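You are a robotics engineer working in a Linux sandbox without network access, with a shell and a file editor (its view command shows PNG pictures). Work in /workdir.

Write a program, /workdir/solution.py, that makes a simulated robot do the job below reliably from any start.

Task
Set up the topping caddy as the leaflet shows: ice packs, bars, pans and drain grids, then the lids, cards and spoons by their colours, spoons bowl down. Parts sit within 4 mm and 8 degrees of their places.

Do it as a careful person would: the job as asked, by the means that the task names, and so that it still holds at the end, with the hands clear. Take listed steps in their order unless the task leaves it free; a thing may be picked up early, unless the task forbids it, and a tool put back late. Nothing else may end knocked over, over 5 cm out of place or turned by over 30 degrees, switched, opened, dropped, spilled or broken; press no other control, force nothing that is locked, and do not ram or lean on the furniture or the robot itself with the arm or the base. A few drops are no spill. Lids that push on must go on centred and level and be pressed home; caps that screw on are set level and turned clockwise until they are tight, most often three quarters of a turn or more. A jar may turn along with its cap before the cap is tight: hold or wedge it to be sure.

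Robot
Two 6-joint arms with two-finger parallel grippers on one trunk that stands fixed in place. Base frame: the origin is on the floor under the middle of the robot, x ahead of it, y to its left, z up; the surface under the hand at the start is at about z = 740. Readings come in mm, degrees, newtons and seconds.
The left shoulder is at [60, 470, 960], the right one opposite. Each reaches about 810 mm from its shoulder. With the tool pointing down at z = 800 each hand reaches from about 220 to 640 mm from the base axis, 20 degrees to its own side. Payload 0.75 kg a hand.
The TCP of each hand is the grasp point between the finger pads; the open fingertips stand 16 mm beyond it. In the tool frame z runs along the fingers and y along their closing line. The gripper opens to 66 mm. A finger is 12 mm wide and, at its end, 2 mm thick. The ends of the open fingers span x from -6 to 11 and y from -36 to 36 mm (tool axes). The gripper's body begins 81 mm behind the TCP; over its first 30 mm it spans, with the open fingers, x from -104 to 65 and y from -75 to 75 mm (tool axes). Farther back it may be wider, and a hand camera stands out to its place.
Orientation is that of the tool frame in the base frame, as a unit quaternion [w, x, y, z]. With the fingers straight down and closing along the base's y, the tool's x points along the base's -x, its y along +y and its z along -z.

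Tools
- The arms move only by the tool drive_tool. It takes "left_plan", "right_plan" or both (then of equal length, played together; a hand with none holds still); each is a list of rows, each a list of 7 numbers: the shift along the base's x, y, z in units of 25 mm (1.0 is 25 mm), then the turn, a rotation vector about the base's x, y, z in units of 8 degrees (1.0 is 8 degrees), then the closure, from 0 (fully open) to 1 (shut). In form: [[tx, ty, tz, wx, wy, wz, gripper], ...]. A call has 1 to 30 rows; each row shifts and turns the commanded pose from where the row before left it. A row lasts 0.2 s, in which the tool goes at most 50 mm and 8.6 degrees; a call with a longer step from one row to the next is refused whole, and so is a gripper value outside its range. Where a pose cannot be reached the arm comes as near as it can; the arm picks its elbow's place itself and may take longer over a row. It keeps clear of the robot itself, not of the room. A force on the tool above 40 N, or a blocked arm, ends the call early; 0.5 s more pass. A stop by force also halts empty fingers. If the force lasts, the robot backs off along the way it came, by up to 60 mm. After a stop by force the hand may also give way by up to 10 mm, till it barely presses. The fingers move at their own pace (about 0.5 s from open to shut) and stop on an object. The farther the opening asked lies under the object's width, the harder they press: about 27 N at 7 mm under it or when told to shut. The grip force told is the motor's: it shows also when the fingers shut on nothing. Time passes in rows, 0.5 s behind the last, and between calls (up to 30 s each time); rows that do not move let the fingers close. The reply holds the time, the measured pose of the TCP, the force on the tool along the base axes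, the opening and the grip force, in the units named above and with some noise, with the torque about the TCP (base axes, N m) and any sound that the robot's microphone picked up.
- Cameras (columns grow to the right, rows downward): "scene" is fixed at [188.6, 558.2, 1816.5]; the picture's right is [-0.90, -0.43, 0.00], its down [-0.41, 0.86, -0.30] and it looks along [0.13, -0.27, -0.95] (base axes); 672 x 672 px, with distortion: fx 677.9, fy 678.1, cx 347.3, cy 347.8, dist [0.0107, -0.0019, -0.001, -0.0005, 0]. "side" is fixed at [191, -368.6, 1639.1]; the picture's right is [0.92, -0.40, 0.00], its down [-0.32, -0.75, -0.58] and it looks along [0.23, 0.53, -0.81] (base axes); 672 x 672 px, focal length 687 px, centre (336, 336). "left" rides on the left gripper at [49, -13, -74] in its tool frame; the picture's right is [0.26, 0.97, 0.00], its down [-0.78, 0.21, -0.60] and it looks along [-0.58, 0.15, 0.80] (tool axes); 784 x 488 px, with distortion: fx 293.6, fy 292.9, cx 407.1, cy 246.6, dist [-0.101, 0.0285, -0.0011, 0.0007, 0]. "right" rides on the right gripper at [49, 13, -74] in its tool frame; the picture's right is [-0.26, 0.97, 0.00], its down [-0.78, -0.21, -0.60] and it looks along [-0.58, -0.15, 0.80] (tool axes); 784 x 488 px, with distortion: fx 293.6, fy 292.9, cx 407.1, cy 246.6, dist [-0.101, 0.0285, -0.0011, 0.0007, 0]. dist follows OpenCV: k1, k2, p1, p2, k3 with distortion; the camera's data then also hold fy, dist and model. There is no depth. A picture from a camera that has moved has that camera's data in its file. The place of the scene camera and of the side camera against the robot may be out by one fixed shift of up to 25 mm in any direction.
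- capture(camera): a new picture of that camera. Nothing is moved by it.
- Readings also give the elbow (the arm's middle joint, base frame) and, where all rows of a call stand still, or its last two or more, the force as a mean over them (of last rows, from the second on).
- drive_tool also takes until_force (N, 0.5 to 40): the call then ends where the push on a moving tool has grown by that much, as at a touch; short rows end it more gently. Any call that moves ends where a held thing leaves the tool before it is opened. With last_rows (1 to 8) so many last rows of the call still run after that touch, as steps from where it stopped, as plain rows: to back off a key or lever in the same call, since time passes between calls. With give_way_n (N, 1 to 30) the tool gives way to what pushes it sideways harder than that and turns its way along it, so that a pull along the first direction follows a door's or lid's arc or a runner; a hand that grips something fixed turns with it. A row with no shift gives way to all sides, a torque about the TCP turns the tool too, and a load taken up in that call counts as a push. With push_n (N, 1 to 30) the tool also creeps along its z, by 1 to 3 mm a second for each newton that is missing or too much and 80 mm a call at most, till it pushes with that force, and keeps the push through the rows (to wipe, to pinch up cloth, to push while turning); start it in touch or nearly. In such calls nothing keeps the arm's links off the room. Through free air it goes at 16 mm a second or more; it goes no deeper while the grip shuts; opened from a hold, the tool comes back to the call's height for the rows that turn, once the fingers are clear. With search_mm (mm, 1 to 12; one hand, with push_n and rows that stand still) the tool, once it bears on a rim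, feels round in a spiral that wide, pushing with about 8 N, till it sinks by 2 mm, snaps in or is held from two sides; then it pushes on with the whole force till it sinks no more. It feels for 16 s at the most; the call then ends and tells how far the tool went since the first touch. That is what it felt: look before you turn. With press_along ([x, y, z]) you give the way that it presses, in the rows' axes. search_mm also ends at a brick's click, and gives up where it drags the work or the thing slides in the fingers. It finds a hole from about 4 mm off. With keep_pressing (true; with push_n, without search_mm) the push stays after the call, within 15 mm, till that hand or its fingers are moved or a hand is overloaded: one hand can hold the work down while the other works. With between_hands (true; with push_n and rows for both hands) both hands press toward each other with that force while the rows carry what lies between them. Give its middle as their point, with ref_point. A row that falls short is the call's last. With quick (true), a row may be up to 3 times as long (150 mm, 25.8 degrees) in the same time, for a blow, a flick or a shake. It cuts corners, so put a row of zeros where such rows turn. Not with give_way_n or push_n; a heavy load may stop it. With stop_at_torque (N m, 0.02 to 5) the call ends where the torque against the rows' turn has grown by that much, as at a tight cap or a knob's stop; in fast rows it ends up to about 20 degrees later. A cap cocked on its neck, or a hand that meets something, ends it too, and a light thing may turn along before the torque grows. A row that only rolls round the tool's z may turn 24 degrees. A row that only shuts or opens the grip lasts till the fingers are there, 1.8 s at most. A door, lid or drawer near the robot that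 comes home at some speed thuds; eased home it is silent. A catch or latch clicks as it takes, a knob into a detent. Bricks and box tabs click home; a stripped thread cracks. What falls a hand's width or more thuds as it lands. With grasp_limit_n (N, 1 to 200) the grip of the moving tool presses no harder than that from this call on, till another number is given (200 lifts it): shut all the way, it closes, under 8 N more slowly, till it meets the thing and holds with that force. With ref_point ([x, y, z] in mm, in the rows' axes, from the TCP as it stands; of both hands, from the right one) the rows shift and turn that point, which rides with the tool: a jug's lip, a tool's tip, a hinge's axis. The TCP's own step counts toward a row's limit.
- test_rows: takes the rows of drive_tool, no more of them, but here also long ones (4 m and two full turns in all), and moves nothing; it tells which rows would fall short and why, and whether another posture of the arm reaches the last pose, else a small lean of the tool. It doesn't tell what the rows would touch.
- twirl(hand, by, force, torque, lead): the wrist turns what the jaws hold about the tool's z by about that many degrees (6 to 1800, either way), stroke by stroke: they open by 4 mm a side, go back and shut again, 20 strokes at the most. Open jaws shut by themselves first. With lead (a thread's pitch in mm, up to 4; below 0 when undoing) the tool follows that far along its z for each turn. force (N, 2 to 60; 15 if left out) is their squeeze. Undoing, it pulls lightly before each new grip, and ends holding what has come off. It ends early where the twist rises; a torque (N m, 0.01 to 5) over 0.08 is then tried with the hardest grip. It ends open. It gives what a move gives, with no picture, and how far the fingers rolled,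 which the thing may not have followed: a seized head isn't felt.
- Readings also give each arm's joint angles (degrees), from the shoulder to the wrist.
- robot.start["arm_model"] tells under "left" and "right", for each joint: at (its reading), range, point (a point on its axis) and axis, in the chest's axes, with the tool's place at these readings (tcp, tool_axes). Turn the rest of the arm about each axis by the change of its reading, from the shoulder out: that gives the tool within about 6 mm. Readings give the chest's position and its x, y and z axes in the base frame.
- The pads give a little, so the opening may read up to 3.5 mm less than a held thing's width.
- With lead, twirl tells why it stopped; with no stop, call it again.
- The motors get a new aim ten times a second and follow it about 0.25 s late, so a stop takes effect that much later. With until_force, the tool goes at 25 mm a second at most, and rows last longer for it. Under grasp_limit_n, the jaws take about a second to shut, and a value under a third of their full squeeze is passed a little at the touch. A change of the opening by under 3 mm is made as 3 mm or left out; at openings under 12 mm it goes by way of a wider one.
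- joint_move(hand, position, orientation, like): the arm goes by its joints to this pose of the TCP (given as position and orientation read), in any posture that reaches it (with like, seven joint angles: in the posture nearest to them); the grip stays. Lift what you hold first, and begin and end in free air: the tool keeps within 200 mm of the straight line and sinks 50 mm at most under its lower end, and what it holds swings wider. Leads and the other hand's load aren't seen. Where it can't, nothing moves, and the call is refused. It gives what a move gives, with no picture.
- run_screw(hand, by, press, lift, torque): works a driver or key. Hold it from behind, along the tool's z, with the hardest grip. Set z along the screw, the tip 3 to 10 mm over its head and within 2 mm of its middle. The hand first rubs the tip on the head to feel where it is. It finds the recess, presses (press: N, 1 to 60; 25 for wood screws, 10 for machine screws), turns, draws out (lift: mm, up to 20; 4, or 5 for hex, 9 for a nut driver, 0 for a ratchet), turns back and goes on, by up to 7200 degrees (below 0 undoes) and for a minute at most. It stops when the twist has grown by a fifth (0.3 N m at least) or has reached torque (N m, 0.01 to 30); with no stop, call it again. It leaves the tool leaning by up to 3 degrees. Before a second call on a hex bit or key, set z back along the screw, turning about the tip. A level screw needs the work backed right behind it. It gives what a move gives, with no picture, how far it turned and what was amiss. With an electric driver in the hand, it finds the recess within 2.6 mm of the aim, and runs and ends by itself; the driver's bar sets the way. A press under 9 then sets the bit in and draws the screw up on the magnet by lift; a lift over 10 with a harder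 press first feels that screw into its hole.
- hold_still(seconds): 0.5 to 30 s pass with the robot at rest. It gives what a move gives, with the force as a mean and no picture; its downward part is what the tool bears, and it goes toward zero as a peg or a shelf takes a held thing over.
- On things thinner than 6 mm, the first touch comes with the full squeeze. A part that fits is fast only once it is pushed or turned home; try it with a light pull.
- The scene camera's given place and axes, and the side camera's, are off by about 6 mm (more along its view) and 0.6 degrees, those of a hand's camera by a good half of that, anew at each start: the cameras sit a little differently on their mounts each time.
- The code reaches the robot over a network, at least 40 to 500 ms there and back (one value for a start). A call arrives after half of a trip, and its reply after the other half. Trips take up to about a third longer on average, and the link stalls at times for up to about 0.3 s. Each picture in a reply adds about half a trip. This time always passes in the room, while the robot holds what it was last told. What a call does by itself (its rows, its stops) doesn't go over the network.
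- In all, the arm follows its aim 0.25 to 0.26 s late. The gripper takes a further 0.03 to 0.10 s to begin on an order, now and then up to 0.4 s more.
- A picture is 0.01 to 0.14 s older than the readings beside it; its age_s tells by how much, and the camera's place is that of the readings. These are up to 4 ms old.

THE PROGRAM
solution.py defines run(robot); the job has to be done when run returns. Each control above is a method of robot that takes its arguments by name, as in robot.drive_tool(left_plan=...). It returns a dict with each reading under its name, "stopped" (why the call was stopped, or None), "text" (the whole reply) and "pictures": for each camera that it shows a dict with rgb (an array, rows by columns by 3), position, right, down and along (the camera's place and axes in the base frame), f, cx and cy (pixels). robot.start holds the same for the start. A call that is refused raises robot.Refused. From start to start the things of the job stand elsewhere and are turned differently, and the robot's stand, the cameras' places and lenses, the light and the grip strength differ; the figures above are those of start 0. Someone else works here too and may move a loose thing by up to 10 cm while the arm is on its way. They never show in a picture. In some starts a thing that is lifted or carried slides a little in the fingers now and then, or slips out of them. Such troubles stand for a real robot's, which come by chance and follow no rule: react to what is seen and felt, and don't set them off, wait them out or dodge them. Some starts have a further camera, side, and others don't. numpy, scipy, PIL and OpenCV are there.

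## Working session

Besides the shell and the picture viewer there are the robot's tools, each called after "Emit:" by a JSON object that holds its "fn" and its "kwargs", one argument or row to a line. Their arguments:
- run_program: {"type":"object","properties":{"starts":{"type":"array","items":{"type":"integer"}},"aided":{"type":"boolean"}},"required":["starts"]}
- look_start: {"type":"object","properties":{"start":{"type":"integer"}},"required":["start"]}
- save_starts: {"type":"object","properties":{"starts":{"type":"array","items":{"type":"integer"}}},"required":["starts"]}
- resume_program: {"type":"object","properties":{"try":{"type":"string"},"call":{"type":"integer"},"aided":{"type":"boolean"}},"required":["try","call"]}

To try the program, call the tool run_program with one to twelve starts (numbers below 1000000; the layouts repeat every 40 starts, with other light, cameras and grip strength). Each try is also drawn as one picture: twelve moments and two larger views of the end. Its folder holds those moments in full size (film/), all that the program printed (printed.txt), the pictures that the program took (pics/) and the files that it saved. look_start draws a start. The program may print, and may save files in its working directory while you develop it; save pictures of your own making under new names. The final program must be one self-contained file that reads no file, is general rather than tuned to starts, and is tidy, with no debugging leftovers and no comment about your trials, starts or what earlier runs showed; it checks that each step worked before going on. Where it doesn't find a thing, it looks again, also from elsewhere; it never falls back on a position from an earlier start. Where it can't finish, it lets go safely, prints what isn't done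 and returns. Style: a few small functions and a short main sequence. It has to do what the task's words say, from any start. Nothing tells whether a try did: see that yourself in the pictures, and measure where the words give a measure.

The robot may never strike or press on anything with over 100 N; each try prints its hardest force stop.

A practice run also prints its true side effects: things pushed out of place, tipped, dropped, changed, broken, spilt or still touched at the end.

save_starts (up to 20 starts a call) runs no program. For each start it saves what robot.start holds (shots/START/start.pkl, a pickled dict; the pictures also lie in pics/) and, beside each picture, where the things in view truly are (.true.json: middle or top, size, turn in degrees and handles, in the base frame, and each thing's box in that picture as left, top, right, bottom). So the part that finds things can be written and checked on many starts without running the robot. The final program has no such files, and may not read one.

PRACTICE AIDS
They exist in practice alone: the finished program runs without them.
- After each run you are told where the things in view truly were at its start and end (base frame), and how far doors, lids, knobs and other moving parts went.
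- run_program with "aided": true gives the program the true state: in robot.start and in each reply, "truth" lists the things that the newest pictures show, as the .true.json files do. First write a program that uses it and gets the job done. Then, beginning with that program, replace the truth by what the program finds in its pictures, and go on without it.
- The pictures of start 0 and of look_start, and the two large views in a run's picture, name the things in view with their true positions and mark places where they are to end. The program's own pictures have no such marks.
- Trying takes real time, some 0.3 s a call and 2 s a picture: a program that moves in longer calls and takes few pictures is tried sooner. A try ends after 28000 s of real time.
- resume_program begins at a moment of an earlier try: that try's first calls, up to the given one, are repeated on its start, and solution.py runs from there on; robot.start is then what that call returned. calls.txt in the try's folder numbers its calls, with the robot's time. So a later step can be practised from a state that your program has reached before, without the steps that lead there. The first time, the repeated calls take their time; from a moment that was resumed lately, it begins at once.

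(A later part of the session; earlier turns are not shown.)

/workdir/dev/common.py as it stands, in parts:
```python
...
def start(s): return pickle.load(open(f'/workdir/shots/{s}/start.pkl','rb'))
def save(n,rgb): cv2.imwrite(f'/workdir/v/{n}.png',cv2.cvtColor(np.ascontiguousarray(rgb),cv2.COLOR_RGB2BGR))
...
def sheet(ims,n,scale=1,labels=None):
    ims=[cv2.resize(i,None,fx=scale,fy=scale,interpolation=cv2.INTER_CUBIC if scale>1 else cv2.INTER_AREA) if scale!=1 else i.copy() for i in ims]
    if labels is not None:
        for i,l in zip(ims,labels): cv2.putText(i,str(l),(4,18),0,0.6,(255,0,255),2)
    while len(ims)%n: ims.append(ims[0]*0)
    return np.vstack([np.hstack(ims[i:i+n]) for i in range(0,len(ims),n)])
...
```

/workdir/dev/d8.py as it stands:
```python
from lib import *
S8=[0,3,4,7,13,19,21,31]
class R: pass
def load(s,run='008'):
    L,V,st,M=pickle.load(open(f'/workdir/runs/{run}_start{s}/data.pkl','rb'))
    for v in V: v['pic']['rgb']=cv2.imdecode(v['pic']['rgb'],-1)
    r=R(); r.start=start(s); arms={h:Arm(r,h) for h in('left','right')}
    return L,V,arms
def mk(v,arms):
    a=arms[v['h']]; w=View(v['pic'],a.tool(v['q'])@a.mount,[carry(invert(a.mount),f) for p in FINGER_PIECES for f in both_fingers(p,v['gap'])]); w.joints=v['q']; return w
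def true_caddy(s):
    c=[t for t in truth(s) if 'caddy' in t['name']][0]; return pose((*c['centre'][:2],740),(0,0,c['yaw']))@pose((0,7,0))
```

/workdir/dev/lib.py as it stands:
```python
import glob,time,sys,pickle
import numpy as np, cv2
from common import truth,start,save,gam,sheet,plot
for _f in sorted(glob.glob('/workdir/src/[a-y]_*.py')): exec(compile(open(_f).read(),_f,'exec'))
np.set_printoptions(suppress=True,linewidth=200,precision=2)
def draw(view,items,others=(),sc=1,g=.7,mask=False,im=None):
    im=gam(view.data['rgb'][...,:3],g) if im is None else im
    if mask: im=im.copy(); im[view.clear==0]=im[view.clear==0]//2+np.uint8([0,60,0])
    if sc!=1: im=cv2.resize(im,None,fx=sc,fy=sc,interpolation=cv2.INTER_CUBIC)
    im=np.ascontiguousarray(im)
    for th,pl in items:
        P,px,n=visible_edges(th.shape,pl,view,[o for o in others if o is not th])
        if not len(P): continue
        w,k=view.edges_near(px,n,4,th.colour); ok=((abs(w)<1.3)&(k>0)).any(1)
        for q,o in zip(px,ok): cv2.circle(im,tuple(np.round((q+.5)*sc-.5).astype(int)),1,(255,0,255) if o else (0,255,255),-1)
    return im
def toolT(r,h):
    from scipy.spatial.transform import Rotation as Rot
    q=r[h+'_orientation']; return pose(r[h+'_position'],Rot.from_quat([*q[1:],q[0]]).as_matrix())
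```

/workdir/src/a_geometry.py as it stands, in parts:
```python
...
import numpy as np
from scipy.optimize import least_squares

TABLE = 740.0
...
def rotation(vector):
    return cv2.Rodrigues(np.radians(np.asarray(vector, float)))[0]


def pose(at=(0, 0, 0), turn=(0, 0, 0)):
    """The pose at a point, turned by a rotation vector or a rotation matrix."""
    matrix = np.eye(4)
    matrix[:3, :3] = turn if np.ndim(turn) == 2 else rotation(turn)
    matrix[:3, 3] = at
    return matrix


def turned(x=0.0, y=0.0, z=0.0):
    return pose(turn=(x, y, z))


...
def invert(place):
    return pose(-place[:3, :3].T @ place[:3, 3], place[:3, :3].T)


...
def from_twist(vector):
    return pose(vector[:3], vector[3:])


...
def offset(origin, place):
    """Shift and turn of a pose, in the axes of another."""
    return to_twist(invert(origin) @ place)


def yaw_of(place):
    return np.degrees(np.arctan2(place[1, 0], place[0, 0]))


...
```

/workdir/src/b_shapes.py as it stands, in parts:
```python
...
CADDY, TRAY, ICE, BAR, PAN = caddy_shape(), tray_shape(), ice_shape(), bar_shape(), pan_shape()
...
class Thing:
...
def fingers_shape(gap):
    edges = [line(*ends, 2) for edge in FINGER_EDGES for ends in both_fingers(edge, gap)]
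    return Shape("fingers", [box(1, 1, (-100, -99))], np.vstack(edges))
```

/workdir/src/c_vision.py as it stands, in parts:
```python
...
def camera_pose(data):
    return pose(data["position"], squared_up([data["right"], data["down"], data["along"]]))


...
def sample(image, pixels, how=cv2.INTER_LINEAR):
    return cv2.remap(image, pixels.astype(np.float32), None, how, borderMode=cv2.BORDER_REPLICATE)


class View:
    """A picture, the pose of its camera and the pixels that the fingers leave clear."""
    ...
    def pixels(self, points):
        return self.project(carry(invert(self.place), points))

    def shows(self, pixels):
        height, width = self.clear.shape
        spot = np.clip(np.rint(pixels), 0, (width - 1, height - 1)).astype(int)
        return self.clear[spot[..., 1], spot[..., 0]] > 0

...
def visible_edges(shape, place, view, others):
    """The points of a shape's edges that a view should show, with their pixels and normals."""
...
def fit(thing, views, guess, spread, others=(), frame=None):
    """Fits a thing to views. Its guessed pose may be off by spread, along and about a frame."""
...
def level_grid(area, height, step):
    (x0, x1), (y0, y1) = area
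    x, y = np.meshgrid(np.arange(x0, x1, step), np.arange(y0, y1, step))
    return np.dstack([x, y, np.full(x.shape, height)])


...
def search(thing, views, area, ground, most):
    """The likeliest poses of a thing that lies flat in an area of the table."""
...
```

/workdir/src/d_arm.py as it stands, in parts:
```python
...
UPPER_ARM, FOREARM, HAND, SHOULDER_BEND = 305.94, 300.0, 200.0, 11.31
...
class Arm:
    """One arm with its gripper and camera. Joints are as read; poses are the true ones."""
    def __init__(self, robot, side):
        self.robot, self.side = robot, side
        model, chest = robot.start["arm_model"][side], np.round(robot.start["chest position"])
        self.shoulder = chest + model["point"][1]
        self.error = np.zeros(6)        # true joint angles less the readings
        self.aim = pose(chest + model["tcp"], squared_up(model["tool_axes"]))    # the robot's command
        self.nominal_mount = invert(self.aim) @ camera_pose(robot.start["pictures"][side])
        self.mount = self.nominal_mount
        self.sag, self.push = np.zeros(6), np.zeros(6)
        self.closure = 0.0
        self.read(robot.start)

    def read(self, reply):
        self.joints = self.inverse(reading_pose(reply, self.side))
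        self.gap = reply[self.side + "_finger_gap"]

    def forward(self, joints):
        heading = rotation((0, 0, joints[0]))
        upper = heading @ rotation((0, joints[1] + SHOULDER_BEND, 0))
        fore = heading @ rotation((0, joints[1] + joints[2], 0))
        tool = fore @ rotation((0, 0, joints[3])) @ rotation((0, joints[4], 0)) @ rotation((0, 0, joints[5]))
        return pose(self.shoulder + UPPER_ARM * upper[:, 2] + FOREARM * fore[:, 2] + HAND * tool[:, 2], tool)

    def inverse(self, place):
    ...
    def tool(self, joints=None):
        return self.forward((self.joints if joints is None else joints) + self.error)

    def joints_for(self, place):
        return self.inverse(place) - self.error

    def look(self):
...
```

```bash
cd /workdir/dev; cat > cal1.py <<'E'
from d8 import *
cv2.setNumThreads(1)
out={}
for s in map(int,sys.argv[1:]):
    L,V,arms=load(s); C=true_caddy(s); cad=Thing(CADDY); obs=[]
    for h,a in arms.items():
        f=fit(Thing(fingers_shape(66)),[View(v['pic'],a.mount) for v in V if v['h']==h][:3],pose(),(3,3,3,.4,.4,.4),frame=a.mount); a.mount=invert(f.place)@a.mount
    line_=[]
    for i,v in enumerate(V):
        if v['h']=='scene':
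            w=View(v['pic'],camera_pose(v['pic'])); t=time.time(); r=search(cad,[w],((330,680),(-100,400)),TABLE,3); print(s,'scene',[(round(float(a),2),offset(C,p)[[0,1,5]].round()) for a,p in r],round(time.time()-t,1)); continue
        w=mk(v,arms)
        if len(visible_edges(CADDY,C,w,())[0])<150: continue
        t=time.time(); r=search(cad,[w],C[:2,3:]+[-70,70],TABLE,2); t1=time.time()-t
        fs=[fit(cad,[w],p@turned(z=k),(6,6,12,4,4,4)) for _,p in r for k in(0,180)]
        fs.sort(key=lambda f:-f.support); f=fs[0]
        line_.append('%s%d %.2f/%.2f/%d'%(v['h'][0],i,f.support,fs[1].support,f.count)+('!' if abs(offset(C,f.place)[5])>15 else ''))
        obs.append((i,v['h'],v['q'],invert(w.place)@f.place,f))
    print('  ',' '.join(line_),round(t1,2),round(time.time()-t,2))
    pickle.dump((obs,{h:a.mount for h,a in arms.items()}),open(f'obs{s}.pkl','wb'))
E
sed -i 's/^for _f in/import types; _m=sys.modules[__name__]\nfor _f in/' lib.py
(timeout 400 python cal1.py 0 3 4 7 > o1.txt 2>&1 &  timeout 400 python cal1.py 13 19 21 31 > o2.txt 2>&1; wait); cat o1.txt o2.txt
```

```text
0 scene [(0.88, array([11.,  4., -0.])), (0.66, array([  -4.,    2., -179.])), (0.56, array([ 10., -11.,   1.]))] 1.4
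   l1 0.86/0.54/413 l5 0.88/0.55/470 l6 0.88/0.55/634 l7 0.86/0.86/693 l8 0.88/0.87/541 l9 0.86/0.49/651 l10 0.88/0.88/643 l11 0.79/0.58/563 l12 0.88/0.88/658 l13 0.90/0.89/693 l14 0.86/0.86/629 l15 0.79/0.79/556 l16 0.85/0.57/658 r20 0.35/0.32/377! r21 0.38/0.38/268 r22 0.43/0.37/326 r23 0.27/0.27/719 r24 0.49/0.49/692! r25 0.82/0.46/677 r26 0.82/0.57/657 r27 0.83/0.50/658 r28 0.84/0.61/761 0.58 1.03
3 scene [(0.89, array([16.,  2., -2.])), (0.61, array([ 17., -12.,  -2.])), (0.58, array([  1., -13.,  -2.]))] 1.3
   l1 0.29/0.23/297! l5 0.82/0.56/484 l6 0.90/0.59/476 l7 0.86/0.58/708 l8 0.88/0.67/758 l9 0.88/0.61/539 l10 0.88/0.73/602 l11 0.87/0.86/659 l12 0.85/0.85/796 l13 0.92/0.74/742 l14 0.82/0.82/609 l15 0.84/0.62/574 l16 0.87/0.76/766 r20 0.85/0.58/570 r21 0.83/0.53/514 r22 0.68/0.51/643 r23 0.84/0.58/815 r24 0.83/0.63/815 r25 0.85/0.62/880 r26 0.74/0.74/829 r27 0.85/0.58/692 r28 0.85/0.85/791 0.58 1.05
4 scene [(0.86, array([ 3.,  2., -0.])), (0.58, array([  4., -12.,  -0.])), (0.55, array([-11., -13.,  -0.]))] 1.3
   l4 0.92/0.89/288 l5 0.88/0.54/486 l6 0.88/0.52/321 l7 0.86/0.77/609 l8 0.82/0.82/488 l9 0.82/0.62/709 l10 0.87/0.63/523 l11 0.91/0.91/681 l12 0.89/0.89/686 l13 0.86/0.59/666 l14 0.83/0.61/548 l15 0.86/0.86/702 l16 0.85/0.83/620 r20 0.83/0.83/610 r21 0.81/0.63/625 r22 0.76/0.62/689 r23 0.82/0.82/603 r24 0.82/0.82/844 r25 0.87/0.87/723 r26 0.84/0.84/816 r27 0.76/0.75/713 r28 0.80/0.80/746 0.57 0.96
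7 scene [(0.75, array([ 1.,  8., -0.])), (0.5, array([ 3., -6.,  1.])), (0.48, array([-283., -139.,    1.]))] 1.4
   l4 0.88/0.49/308 l5 0.41/0.35/643 l7 0.78/0.60/661 l8 0.81/0.81/670 l9 0.81/0.62/643 l10 0.80/0.80/711 l11 0.84/0.84/637 l12 0.84/0.83/688 l13 0.81/0.61/615 l14 0.88/0.88/659 l15 0.82/0.61/586 l16 0.82/0.82/566 r18 0.40/0.38/223! r19 0.33/0.30/329 r20 0.84/0.71/599 r21 0.80/0.80/761 r22 0.62/0.60/789 r23 0.85/0.85/872 r24 0.78/0.51/641 r25 0.73/0.73/650 r26 0.84/0.84/746 r27 0.85/0.85/812 r28 0.84/0.65/600 0.52 0.82
13 scene [(0.83, array([ 4., 18.,  1.])), (0.6, array([-10.,  32., 180.])), (0.58, array([  4.,  32., 180.]))] 1.4
   l4 0.89/0.53/313 l5 0.82/0.61/455 l7 0.82/0.61/599 l8 0.85/0.85/576 l9 0.86/0.86/667 l10 0.76/0.60/576 l11 0.86/0.86/747 l12 0.84/0.84/793 l13 0.84/0.84/712 l14 0.84/0.84/772 l15 0.79/0.79/569 l16 0.89/0.89/675 r20 0.82/0.82/656 r21 0.81/0.57/763 r22 0.74/0.54/767 r23 0.84/0.84/837 r24 0.81/0.81/753 r25 0.80/0.59/792 r26 0.81/0.80/675 r27 0.84/0.64/733 r28 0.86/0.65/735 0.59 0.98
19 scene [(0.84, array([ -1., -16.,   0.])), (0.57, array([-18., -31.,  -2.])), (0.56, array([ -2., -30.,   0.]))] 1.4
   l4 0.80/0.68/482 l5 0.75/0.48/529 l6 0.38/0.35/536! l7 0.86/0.53/543 l8 0.80/0.57/456 l9 0.84/0.64/513 l10 0.84/0.62/433 l11 0.85/0.85/723 l12 0.83/0.70/553 l13 0.86/0.86/699 l14 0.83/0.63/523 l15 0.88/0.88/559 l16 0.87/0.87/612 r20 0.90/0.90/579 r21 0.84/0.61/735 r22 0.74/0.74/720 r23 0.84/0.55/810 r24 0.86/0.86/770 r25 0.86/0.86/706 r26 0.81/0.81/792 r27 0.75/0.75/682 r28 0.83/0.83/765 0.54 0.97
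21 scene [(0.88, array([-24., -12.,  -1.])), (0.59, array([-40., -13., 180.])), (0.55, array([-24.,   2., 180.]))] 1.5
   l4 0.26/0.23/252! l5 0.23/0.21/315! l6 0.34/0.27/348! l7 0.85/0.71/588 l8 0.80/0.80/751 l9 0.80/0.80/616 l10 0.86/0.86/649 l11 0.82/0.72/584 l12 0.77/0.53/602 l13 0.83/0.54/672 l14 0.84/0.84/495 l15 0.73/0.58/507 l16 0.89/0.68/543 r20 0.84/0.61/680 r21 0.86/0.65/656 r22 0.86/0.86/733 r23 0.87/0.86/796 r24 0.87/0.87/719 r25 0.87/0.81/711 r26 0.82/0.81/693 r27 0.88/0.58/755 r28 0.82/0.58/699 0.56 1.05
31 scene [(0.82, array([ 4.,  2., -1.])), (0.54, array([ 18., -14., 180.])), (0.52, array([  3., -12.,  -1.]))] 1.4
   l4 0.86/0.59/368 l5 0.81/0.53/629 l6 0.84/0.49/431 l7 0.84/0.84/718 l8 0.81/0.73/496 l9 0.85/0.66/688 l10 0.80/0.61/588 l11 0.89/0.89/730 l12 0.87/0.87/603 l13 0.87/0.69/537 l14 0.86/0.69/607 l15 0.86/0.85/601 l16 0.84/0.65/580 r20 0.85/0.41/612 r21 0.66/0.63/669 r22 0.59/0.44/703 r23 0.82/0.82/817 r24 0.84/0.57/635 r25 0.84/0.84/677 r26 0.84/0.65/732 r27 0.37/0.35/650 r28 0.35/0.35/772! 0.57 1.01
```

```bash
cd /workdir/dev; cat > cal2.py <<'E'
from d8 import *
def loads(a,q):
    s=lambda x:np.sin(np.radians(x)); T=a.forward(q); z=T[:3,2]; hd=np.array([np.cos(np.radians(q[0])),np.sin(np.radians(q[0])),0])
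    Rf=rotation((0,0,q[0]))@rotation((0,q[1]+q[2],0)); a4=Rf[:,2]; a5=(Rf@rotation((0,0,q[3])))[:,1]
    com=z*1.0-0.15*T[:3,0]; m=np.cross(com,[0,0,-1]); t=com@hd
    return np.array([0,1.0*s(q[1]+11.3)+.7*s(q[1]+q[2])+.15*t,.7*s(q[1]+q[2])+.15*t,m@a4,m@a5,m@z*5])
def solve(s,flex,verbose=False):
    obs,M=pickle.load(open(f'obs{s}.pkl','rb')); obs=[o for o in obs if o[4].support>.72]
    r=R(); r.start=start(s); arms={h:Arm(r,h) for h in M}; C0=true_caddy(s)
    def errs(x):
        C=C0@pose((x[0],x[1],0),(0,0,x[2])); E=[]
        for i,h,q,Tc,f in obs:
            y=x[3:].reshape(2,-1)[int(h=='right')]; a=arms[h]
            cam=a.forward(q+y[:6]+y[12:18]*loads(a,q))@M[h]@from_twist(y[6:12]); E.append((offset(cam@Tc,C),offset(cam@invert(a.mount),C@invert(Tc)@invert(a.mount))))
        return E
    W=[np.linalg.cholesky(np.linalg.inv(np.linalg.inv(o[4].certainty)+np.diag([.3,.3,.5,.08,.08,.06])**2)).T for o in obs]
    pr=np.r_[[100]*3,np.tile(np.r_[[4]*6,[.5]*3,[.3]*3,np.array(flex)+1e-4],2)]
    res=lambda x:np.r_[np.concatenate([w@e[0] for w,e in zip(W,errs(x))]),x/pr]
    sol=least_squares(res,np.zeros(39),loss='soft_l1',x_scale=np.minimum(pr,1)); x=sol.x; E=np.array(errs(x)); left=np.array([o[1]=='left' for o in obs])
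    print(s,'caddy',x[:3],'cost %.0f'%sol.cost,'L',E[left,0].std(0),'R',E[~left,0].std(0))
    if verbose:
        for y in x[3:].reshape(2,-1): print('    ',y[:6],y[6:12],y[12:])
if __name__=='__main__':
  for s in S8: solve(s,[0]*6)
  for s in S8: solve(s,[0,3,3,3,3,3],True)
E
timeout 500 python cal2.py
```

```text
0 caddy [-1.34 -4.1  -0.29] cost 27 L [0.43 0.31 0.5  0.18 0.18 0.06] R [0.14 0.35 0.26 0.07 0.06 0.04]
3 caddy [ 6.95 -1.6  -0.71] cost 38 L [0.26 0.41 0.45 0.14 0.15 0.05] R [0.76 0.62 0.84 0.08 0.15 0.06]
4 caddy [0.68 1.   0.32] cost 61 L [0.36 0.71 0.73 0.23 0.23 0.06] R [0.91 1.13 0.76 0.14 0.1  0.07]
7 caddy [0.83 0.19 0.67] cost 36 L [0.61 0.39 0.61 0.11 0.2  0.06] R [0.9  0.22 0.78 0.08 0.11 0.09]
13 caddy [2.09 2.65 0.15] cost 44 L [0.88 0.28 0.99 0.17 0.26 0.07] R [0.82 1.31 1.05 0.13 0.12 0.05]
19 caddy [1.24 0.96 0.06] cost 50 L [0.71 0.18 0.59 0.1  0.29 0.04] R [1.19 0.87 1.27 0.04 0.12 0.1 ]
21 caddy [-1.35  4.07 -0.46] cost 31 L [0.18 0.11 0.16 0.1  0.1  0.05] R [0.64 0.82 0.77 0.1  0.09 0.07]
31 caddy [ 1.09 -2.8   0.71] cost 38 L [0.74 0.48 0.74 0.08 0.12 0.06] R [1.29 0.81 0.58 0.16 0.1  0.03]
0 caddy [-0.41 -4.84 -0.4 ] cost 19 L [0.24 0.2  0.37 0.13 0.18 0.07] R [0.15 0.25 0.31 0.05 0.07 0.04]
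     [ 1.54 -0.07 -0.19 -4.78  1.15  3.77] [-0.03 -0.38 -0.14  0.03  0.    0.03] [ 0.   -0.06  0.02 -0.29  0.29 -0.02]
     [ 0.02 -0.39  0.18 -1.68  1.78  0.66] [-0.14 -0.02 -0.18  0.15 -0.05  0.01] [-0.    0.01  1.15  0.25 -0.31 -0.29]
3 caddy [ 7.33 -1.71 -0.67] cost 36 L [0.26 0.36 0.47 0.14 0.14 0.05] R [0.8  0.7  0.72 0.12 0.14 0.05]
     [-0.54  0.51 -0.37  1.2  -2.24 -2.6 ] [ 0.24 -0.5  -1.34  0.04  0.06 -0.07] [-0.   -0.11 -0.01 -0.14 -0.16  0.14]
     [ 0.33 -0.13  1.58 -1.65 -2.3  -2.2 ] [ 0.18 -0.34 -0.01  0.32 -0.09 -0.17] [ 0.    0.14 -1.89 -0.07  0.65  0.19]
4 caddy [ 0.28 -1.68  0.06] cost 47 L [0.28 0.57 0.61 0.23 0.23 0.06] R [0.71 0.65 0.56 0.1  0.12 0.09]
     [ 1.72  0.24  1.09 -4.41  0.68 -1.68] [ 0.14 -0.94 -1.52 -0.    0.01 -0.07] [-0.   -0.04 -2.29 -0.17  0.52  0.3 ]
     [-0.86 -1.38  2.69  2.68 -0.05  1.47] [-1.59 -0.75 -1.16 -0.07  0.01  0.22] [ 0.    0.52 -3.15  0.49  0.03 -0.12]
7 caddy [2.16 0.38 0.53] cost 30 L [0.49 0.36 0.52 0.11 0.21 0.06] R [0.57 0.25 0.61 0.1  0.1  0.07]
     [ 0.89  0.48  0.08 -2.75  0.99  1.9 ] [ 0.4  -1.1  -0.13  0.12  0.18  0.  ] [ 0.   -0.13 -1.13 -0.03  0.   -0.02]
     [ 0.52 -0.48  1.57 -2.66  1.03 -1.22] [ 0.18 -0.68 -0.72  0.15 -0.03 -0.11] [ 0.    0.58 -2.34  0.07  0.14  0.19]
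13 caddy [2.71 2.89 0.1 ] cost 41 L [0.81 0.27 1.   0.18 0.26 0.05] R [0.77 1.2  1.19 0.13 0.12 0.05]
     [-0.57  0.37 -0.24  1.21 -1.33 -1.04] [-0.07 -1.05 -0.11  0.08  0.08  0.07] [ 0.   -0.24  0.15 -0.    0.12  0.13]
     [ 0.56  0.01  0.46 -2.32 -0.39 -2.59] [ 0.31 -0.17  0.19  0.28  0.04 -0.09] [-0.    0.02 -0.83  0.19  0.08  0.31]
19 caddy [-0.13  2.23 -0.01] cost 41 L [0.74 0.21 0.59 0.1  0.29 0.03] R [0.8  0.63 0.53 0.09 0.16 0.08]
     [ 1.17  0.14 -0.72 -3.11  1.32  1.22] [ 0.21 -0.12 -0.61  0.05  0.04 -0.03] [-0.   -0.04  0.7   0.08 -0.07 -0.03]
     [-0.2  -2.13  2.62  1.16 -1.13 -3.85] [ 0.25 -0.35 -0.71  0.09  0.09 -0.05] [ 0.    0.58 -1.04  0.41 -0.14 -0.36]
21 caddy [-0.8   4.16 -0.45] cost 28 L [0.16 0.1  0.16 0.11 0.1  0.04] R [0.66 0.71 0.77 0.09 0.09 0.06]
     [-0.62 -0.05 -0.23 -0.05 -1.14 -2.6 ] [ 0.69 -1.09 -0.48 -0.03  0.06 -0.15] [ 0.    0.07  0.06  0.17  0.05 -0.07]
     [ 0.32 -0.03  0.76 -2.49  0.43 -4.97] [ 0.35 -0.39 -0.92  0.18 -0.03 -0.18] [-0.    0.07 -0.69  0.4  -0.03 -0.2 ]
31 caddy [ 1.02 -2.58  0.68] cost 37 L [0.75 0.51 0.7  0.08 0.12 0.06] R [1.4  0.55 0.48 0.13 0.12 0.03]
     [ 1.26 -0.15  0.23 -2.04  1.07 -3.51] [-0.39 -0.55 -0.3   0.14 -0.01  0.09] [-0.   -0.    0.04 -0.1   0.06  0.11]
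     [-1.66 -2.95  1.44  5.85 -1.14 -0.98] [-0.92 -0.62 -0.58 -0.11 -0.09  0.09] [ 0.    0.77  0.96 -0.07 -0.57  0.02]
```

```bash
cd /workdir/dev; cat > t.py <<'E'
import cal2
from cal2 import *
base=cal2.loads
for name in ('dir','tanh'):
  print(name)
  for s in (4,13,19,31):
    L=pickle.load(open(f'/workdir/runs/008_start{s}/data.pkl','rb'))[0]
    def ld(a,q):
        if name=='tanh': return np.tanh(base(a,q)*10)*[0,0,0,1,1,1]
        l=min([l for l in L if l['h']==a.side and 'q0' in l],key=lambda l:abs(l['q']-q).sum()); return np.sign(l['q']-l['q0'])
    memo={}
    cal2.loads=lambda a,q: memo[q.tobytes()] if q.tobytes() in memo else memo.setdefault(q.tobytes(),ld(a,q))
    solve(s,[.5]*6,True)
E
timeout 500 python t.py
```

```text
dir
4 caddy [ 0.01 -0.15  0.24] cost 56 L [0.32 0.64 0.72 0.22 0.21 0.06] R [0.84 1.09 0.7  0.12 0.12 0.07]
     [ 1.84 -0.08 -0.11 -4.42  0.6  -1.74] [ 0.11 -1.24 -1.27 -0.    0.01 -0.05] [ 0.01  0.01  0.   -0.02 -0.03 -0.02]
     [-0.7  -0.49  0.2   2.61 -0.2   1.43] [-2.37 -0.36 -1.03  0.05  0.01  0.23] [-0.    0.01 -0.04 -0.01 -0.05 -0.  ]
13 caddy [1.94 3.45 0.2 ] cost 38 L [0.79 0.22 1.01 0.18 0.26 0.06] R [0.85 1.18 1.15 0.1  0.1  0.04]
     [-0.47  0.05 -0.11  1.22 -1.3  -1.07] [-0.13 -1.04 -0.14  0.07  0.05  0.08] [ 0.   -0.01  0.01 -0.   -0.03 -0.02]
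     [ 0.58  0.24 -0.48 -2.3  -0.29 -2.71] [ 0.1  -0.03  0.17  0.33 -0.02 -0.07] [ 0.    0.02  0.05 -0.01 -0.02  0.  ]
19 caddy [1.97 0.94 0.12] cost 46 L [0.74 0.16 0.55 0.1  0.29 0.03] R [1.13 0.92 1.37 0.05 0.09 0.1 ]
     [ 1.43  0.05 -0.18 -3.1   1.33  1.36] [ 0.24 -0.11 -0.61  0.05  0.04 -0.04] [ 0.    0.02  0.03 -0.04  0.05  0.01]
     [-0.11 -0.61  0.93  1.11 -1.08 -3.93] [ 0.12  0.2  -1.36  0.16  0.04 -0.04] [-0.01 -0.01  0.01 -0.01 -0.03 -0.  ]
31 caddy [ 1.36 -2.17  0.61] cost 33 L [0.76 0.51 0.71 0.08 0.12 0.07] R [0.64 0.42 0.55 0.11 0.1  0.06]
     [ 1.2  -0.19  0.29 -2.02  1.07 -3.51] [-0.4  -0.55 -0.22  0.14 -0.01  0.09] [ 0.01 -0.02 -0.04  0.02 -0.03 -0.01]
     [-1.56 -1.73  2.43  5.83 -1.86 -0.87] [-1.32 -0.58 -2.1   0.06 -0.14  0.07] [-0.05  0.04 -0.01 -0.11  0.08 -0.  ]
tanh
4 caddy [0.68 0.6  0.27] cost 58 L [0.35 0.7  0.76 0.23 0.22 0.06] R [0.87 0.96 0.83 0.11 0.11 0.07]
     [ 1.93  0.03 -0.15 -4.39  0.57 -1.66] [ 0.14 -0.76 -1.89 -0.01  0.02 -0.06] [ 0.   -0.   -0.   -0.05 -0.02 -0.  ]
     [-0.72 -0.35 -0.05  2.59  0.38  1.41] [-2.2  -0.47 -0.65  0.    0.04  0.27] [-0.    0.   -0.    0.11 -0.47 -0.07]
13 caddy [2.22 2.51 0.13] cost 42 L [0.88 0.3  1.   0.17 0.26 0.07] R [0.77 1.22 1.14 0.12 0.11 0.05]
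     [-0.57 -0.03  0.03  1.22 -1.39 -1.08] [-0.09 -1.01 -0.17  0.08  0.08  0.08] [ 0.    0.   -0.    0.01  0.04  0.02]
     [ 0.6   0.04 -0.16 -2.31 -0.01 -2.57] [ 0.39 -0.11  0.18  0.26  0.05 -0.1 ] [-0.    0.    0.    0.05 -0.35  0.04]
19 caddy [0.98 1.16 0.05] cost 49 L [0.71 0.18 0.58 0.1  0.29 0.04] R [1.15 0.84 1.29 0.06 0.13 0.09]
     [ 1.31  0.16 -0.31 -3.08  1.34  1.3 ] [ 0.24 -0.04 -0.77  0.04  0.04 -0.04] [ 0.    0.   -0.    0.01  0.01  0.  ]
     [-0.19 -0.82  1.2   1.17 -1.13 -3.92] [ 0.19 -0.17 -1.16  0.11  0.06 -0.05] [-0.    0.    0.    0.06  0.05 -0.05]
31 caddy [ 1.   -2.98  0.72] cost 38 L [0.74 0.49 0.73 0.08 0.12 0.07] R [1.32 0.8  0.6  0.16 0.1  0.04]
     [ 1.29 -0.18  0.32 -2.04  1.06 -3.52] [-0.37 -0.49 -0.4   0.14 -0.    0.09] [-0.    0.   -0.   -0.02 -0.02  0.03]
     [-1.7  -1.51  1.93  5.95 -1.34 -1.05] [-0.69 -0.59 -0.79 -0.14 -0.1   0.07] [ 0.   -0.   -0.   -0.02 -0.01  0.04]
```

```bash
cd /workdir/dev; cat > t.py <<'E'
from d8 import *
def data(s):
    obs,M=pickle.load(open(f'obs{s}.pkl','rb')); obs=[o for o in obs if o[4].support>.72 and o[1]=='left']
    r=R(); r.start=start(s); return obs,M['left'],Arm(r,'left'),true_caddy(s)
def fk(a,q,ex):
    T=pose(a.shoulder)@from_twist(ex[0])@turned(z=q[0])@from_twist(ex[1])@turned(y=q[1]+11.31)@pose((0,0,UPPER_ARM))@from_twist(ex[2])@turned(y=q[2]-11.31)@pose((0,0,300))@from_twist(ex[3])@turned(z=q[3])@from_twist(ex[4])@turned(y=q[4])@from_twist(ex[5])@turned(z=q[5])@pose((0,0,200))
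    return T
names=['caddy']*3+['off']*6+['mount']*6+['gain%d'%i for i in range(6)]+['sin%d'%i for i in range(6)]+[f'ex{i}{"t" if k<3 else "r"}' for i in range(6) for k in range(6)]+['scale']
out={}
for s in S8:
    obs,M,a,C0=data(s)
    W=[np.linalg.cholesky(np.linalg.inv(np.linalg.inv(o[4].certainty)+np.diag([.2,.2,.3,.05,.05,.04])**2)).T for o in obs]
    def res(x):
        C=C0@pose((x[0],x[1],0),(0,0,x[2])); r=[]
        for (i,h,q,Tc,f),w in zip(obs,W):
            Tc=Tc.copy(); Tc[:3,3]*=1+x[-1]/300
            r.append(w@offset(fk(a,q+x[3:9]+x[15:21]*q/60+x[21:27]*np.cos(np.radians(q)),x[27:63].reshape(6,6))@M@from_twist(x[9:15])@Tc,C))
        return np.concatenate(r)
    x=np.zeros(64); pr0=np.array([100,100,100]+[5]*6+[1.5]*3+[.4]*3+[1e-5]*49)
    for it in range(3):
        r=res(x); J=np.stack([(res(x+np.eye(64)[k]*.01)-r)/.01 for k in range(64)],1); x=x-np.linalg.solve(J.T@J+np.diag(pr0**-2.),J.T@r+x*pr0**-2.)
    r=res(x)
    for n in ['none']+list(dict.fromkeys(names[15:])):
        pr=np.where(np.array(names)==n,2,pr0); d=np.linalg.solve(J.T@J+np.diag(pr**-2.),J.T@r+x*pr**-2.); out.setdefault(n,[]).append((((r-J@d)**2).sum(),*(-d[np.array(names)==n])))
    if s==13: 
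        for o,w,k in zip(obs,W,r.reshape(-1,6)): print(o[0],o[2].round(),np.linalg.solve(w,k),np.sqrt(np.diag(np.linalg.inv(o[4].certainty))))
for n,v in out.items(): v=np.array(v); print(n,v[:,0].round(),v[:,1:].mean(0))
E
timeout 500 python t.py
```

```text
4 [-15.  39.  53.  -0.  81.  -0.] [-1.36 -0.18  1.97  0.02  0.41  0.01] [0.5  0.29 0.69 0.24 0.21 0.06]
5 [-15.  15.  92.   0.  74.   0.] [-3.14  0.63  2.99  0.56  0.87  0.06] [0.66 0.15 0.75 0.16 0.17 0.07]
7 [-59.  23.  94.  37.  59. -13.] [ 0.11 -0.4  -0.1  -0.08 -0.07 -0.07] [0.12 0.24 0.2  0.11 0.12 0.1 ]
8 [-35.  34.  75.  -6.  61.  22.] [ 0.22  0.42 -0.33  0.11  0.08  0.07] [0.09 0.1  0.14 0.1  0.1  0.06]
9 [-50.  10. 110.  25.  39. -32.] [-0.14 -0.    0.06  0.05  0.06 -0.01] [0.14 0.22 0.2  0.11 0.12 0.09]
10 [-11.  27.  91. -42.  58. 140.] [-0.15  0.1   0.4  -0.03  0.14 -0.11] [0.26 0.17 0.18 0.13 0.08 0.08]
11 [-40.  16.  97.  -2.  48. -30.] [-0.04 -0.34  0.3  -0.05 -0.01 -0.01] [0.12 0.13 0.22 0.11 0.16 0.07]
12 [-43.  31.  62.   4.  83. -17.] [ 0.08 -0.04  0.02  0.13  0.14  0.06] [0.12 0.13 0.25 0.13 0.2  0.07]
13 [-26.  45.  50. -21.  88. -16.] [ 0.39  0.21  0.    0.24 -0.17 -0.01] [0.11 0.09 0.2  0.1  0.14 0.05]
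14 [-44.  22.  80.   3.  65. -57.] [-0.38 -0.29  0.31  0.02  0.16  0.08] [0.12 0.14 0.24 0.13 0.21 0.08]
15 [-36.  21. 104.  -9.  30.   9.] [ 0.13  0.03 -0.38  0.02 -0.06 -0.05] [0.13 0.12 0.15 0.08 0.1  0.06]
16 [-48.  16.  93.  26.  52. 103.] [-0.26  0.31 -0.61  0.28  0.15  0.15] [0.13 0.15 0.24 0.18 0.18 0.08]
none [ 91.  59. 108.  58.  88. 118.  24.  44.] []
gain0 [88. 56. 99. 58. 86. 94. 23. 43.] [0.06]
gain1 [ 90.  59. 101.  52.  81. 115.  24.  44.] [-0.09]
gain2 [ 81.  58.  91.  44.  80. 115.  22.  44.] [0.09]
gain3 [ 80.  59. 106.  57.  88. 117.  22.  44.] [0.01]
gain4 [ 79.  58. 105.  48.  84. 118.  23.  44.] [-0.07]
gain5 [ 86.  59. 107.  58.  88. 118.  23.  44.] [0.]
sin0 [ 84.  57. 102.  58.  86.  98.  23.  43.] [0.1]
sin1 [ 88.  59. 107.  53.  81. 116.  24.  44.] [0.19]
sin2 [ 81.  58.  90.  44.  81. 114.  22.  44.] [-0.09]
sin3 [ 90.  58. 107.  52.  87. 114.  23.  43.] [0.15]
sin4 [ 79.  58. 105.  47.  83. 118.  23.  44.] [0.08]
sin5 [ 88.  59. 107.  57.  88. 118.  24.  43.] [-0.]
ex0t [ 86.  58. 108.  53.  82. 118.  21.  44.] [ 0.    0.   -0.53]
ex0r [74. 57. 91. 50. 65. 61. 21. 42.] [0.03 0.18 0.02]
ex1t [82. 48. 82. 48. 74. 80. 20. 40.] [ 1.08  0.52 -0.36]
ex1r [82. 58. 99. 55. 87. 97. 23. 43.] [-0.11 -0.    0.02]
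ex2t [80. 52. 75. 58. 82. 88. 22. 43.] [0.   0.55 0.82]
ex2r [ 85.  58.  88.  55.  86. 100.  18.  44.] [ 0.04 -0.01 -0.11]
ex3t [ 77.  54.  82.  44.  77. 108.  20.  42.] [0.28 0.5  0.64]
ex3r [ 72.  57. 104.  47.  83. 112.  21.  42.] [ 0.04 -0.07 -0.25]
ex4t [ 77.  57.  85.  44.  74. 105.  20.  43.] [0.3  0.22 0.68]
ex4r [ 87.  57. 107.  53.  88. 111.  21.  43.] [ 0.04  0.   -0.25]
ex5t [89. 56. 84. 58. 78. 92. 21. 42.] [-0.58  0.22  0.23]
ex5r [ 88.  59. 108.  57.  88. 117.  24.  43.] [ 0.03  0.   -0.09]
scale [87. 46. 84. 54. 85. 84. 23. 43.] [-0.8]
```

```bash
cd /workdir/src; python - <<'E'
s=open('d_arm.py').read()
s=s.replace("""        self.error = np.zeros(6)        # true joint angles less the readings
""","""        self.error = np.zeros(6)        # true joint angles less the readings
        self.flange = pose()            # where the fingers truly sit on the wrist
""")
s=s.replace("return self.forward((self.joints if joints is None else joints) + self.error)","return self.forward((self.joints if joints is None else joints) + self.error) @ self.flange")
s=s.replace("return self.inverse(place) - self.error","return self.inverse(place @ invert(self.flange)) - self.error")
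s+='''

# ---------------------------------------------------------------- calibration

LIKELY_ERRORS = np.array([1.5, 0.6, 0.6, 4, 2, 4, 0.8, 0.8, 0.8, 0.3, 0.3, 0.3])


def find_mount(arm):
    """Finds where the hand's camera sits from how it sees the fingers."""
    view = View(arm.look().data, arm.nominal_mount)
    found = fit(Thing(fingers_shape(arm.gap)), [view], pose(), (3, 3, 3, 0.4, 0.4, 0.4), frame=view.place)
    if found.support > 0.55:
        arm.mount = invert(found.place) @ arm.nominal_mount
    return found.support > 0.55


def solve_errors(arms, sightings, caddy):
    """Sets the arms' joint errors and the caddy's place so that all sightings of it agree."""
    floor = np.diag([0.2, 0.2, 0.3, 0.05, 0.05, 0.04]) ** 2
    weights = [np.linalg.cholesky(np.linalg.inv(3 * np.linalg.inv(certainty) + floor)).T
               for *_, certainty in sightings]

    def misfit(values):
        caddy.place = pose((*values[:2], TABLE), (0, 0, values[2]))
        for arm, own in zip(arms, values[3:].reshape(-1, 12) * LIKELY_ERRORS):
            arm.error, arm.flange = own[:6], from_twist(own[6:])
        return np.concatenate([weight @ offset(arm.tool(joints) @ arm.mount @ in_camera, caddy.place)
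                               for weight, (arm, joints, in_camera, _) in zip(weights, sightings)] + [values[3:]])

    values = np.r_[caddy.place[:2, 3], yaw_of(caddy.place), np.zeros(12 * len(arms))]
    for _ in range(6):
        now = misfit(values)
        gains = np.stack([misfit(values + 0.01 * step) - now for step in np.eye(len(values))], 1) / 0.01
        trust = np.ones(len(now)) if _ < 2 else 1 / np.sqrt(1 + (now / 3) ** 2)
        values -= np.linalg.lstsq(gains * trust[:, None], now * trust, rcond=None)[0]
    return np.sqrt((misfit(values)[:6 * len(sightings)].reshape(-1, 6) ** 2).mean(1))
'''
open('d_arm.py','w').write(s)
s=open('a_geometry.py').read().replace("from scipy.optimize import least_squares\n","");open('a_geometry.py','w').write(s)
E
cd ../dev; cat >> d8.py <<'E'
def calibrated(s):
    L,V,arms=load(s); obs,M=pickle.load(open(f'/workdir/dev/obs{s}.pkl','rb'))
    for h in M: arms[h].mount=M[h]
    cad=Thing(CADDY,place=true_caddy(s)); S=[(arms[h],q,Tc,f.certainty) for i,h,q,Tc,f in obs if f.support>.72 and i%20>=(7 if h=='left' else 0)]
    e=solve_errors(list(arms.values()),S,cad); return V,arms,cad,e
E
cat > t.py <<'E'
from d8 import *
ims=[]
for s in S8:
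    t=time.time(); V,arms,cad,e=calibrated(s); print(s,offset(true_caddy(s),cad.place)[[0,1,5]],e.max().round(1),arms['left'].error,arms['right'].error,round(time.time()-t,1))
    if s in (3,13,31,21):
      for h,area in(('right',((280,740),(-400,120))),('left',((280,740),(230,750)))):
        W=[mk(v,arms) for v in V if v['h']==h and v['tag']=='survey']; P=level_grid(area,750,1.2); tot=0;c=0
        for w in W:
            px=w.pixels(P); r=w.place[:3,3]-P; k=w.shows(px)*(r[...,2]/np.linalg.norm(r,axis=2))**16; tot=tot+sample(w.rgb,px)*k[...,None]; c=c+k
        ims.append((tot/(c[...,None]+1e-6)).astype('uint8')[::-1])
save('a',sheet(ims,4))
E
timeout 500 python t.py
```

```text
0 [-2.03 -3.7  -0.02] 0.9 [ 1.62 -0.39  0.2  -4.73  1.04  3.44] [ 0.1  -0.09  0.7  -1.6   1.62  0.42] 0.4
3 [ 6.4  -1.97 -0.63] 1.1 [-0.64  0.27 -0.27  1.18 -2.27 -2.8 ] [ 0.3   0.09  0.22 -1.59 -2.04 -2.34] 0.4
4 [1.08 2.62 0.34] 1.7 [ 2.12 -0.16  0.09 -4.37  0.51 -1.61] [-0.63 -0.19 -0.27  2.5  -0.26  1.67] 0.5
7 [ 0.66 -0.89  0.61] 1.7 [ 0.93  0.03 -0.23 -2.73  0.85  1.74] [ 0.56  0.63 -0.51 -2.43  1.13 -1.43] 0.5
13 [2.1  1.58 0.29] 1.2 [-0.61 -0.02  0.09  1.17 -1.36 -1.24] [ 0.69  0.01 -0.09 -2.37 -0.4  -2.72] 0.5
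19 [2.55 0.   0.06] 1.3 [ 1.49  0.17 -0.32 -3.06  1.34  1.4 ] [-0.21 -0.48  0.78  1.25 -1.12 -4.04] 0.5
21 [-1.41  3.88 -0.48] 1.1 [-0.55  0.12 -0.24 -0.06 -1.16 -2.63] [ 0.25  0.17  0.17 -2.37  0.29 -5.09] 0.5
31 [-1.07 -6.54  0.58] 2.2 [ 1.74 -0.21  0.34 -2.04  1.09 -2.82] [-1.52 -0.5   0.37  5.69 -1.1  -0.47] 0.4
```

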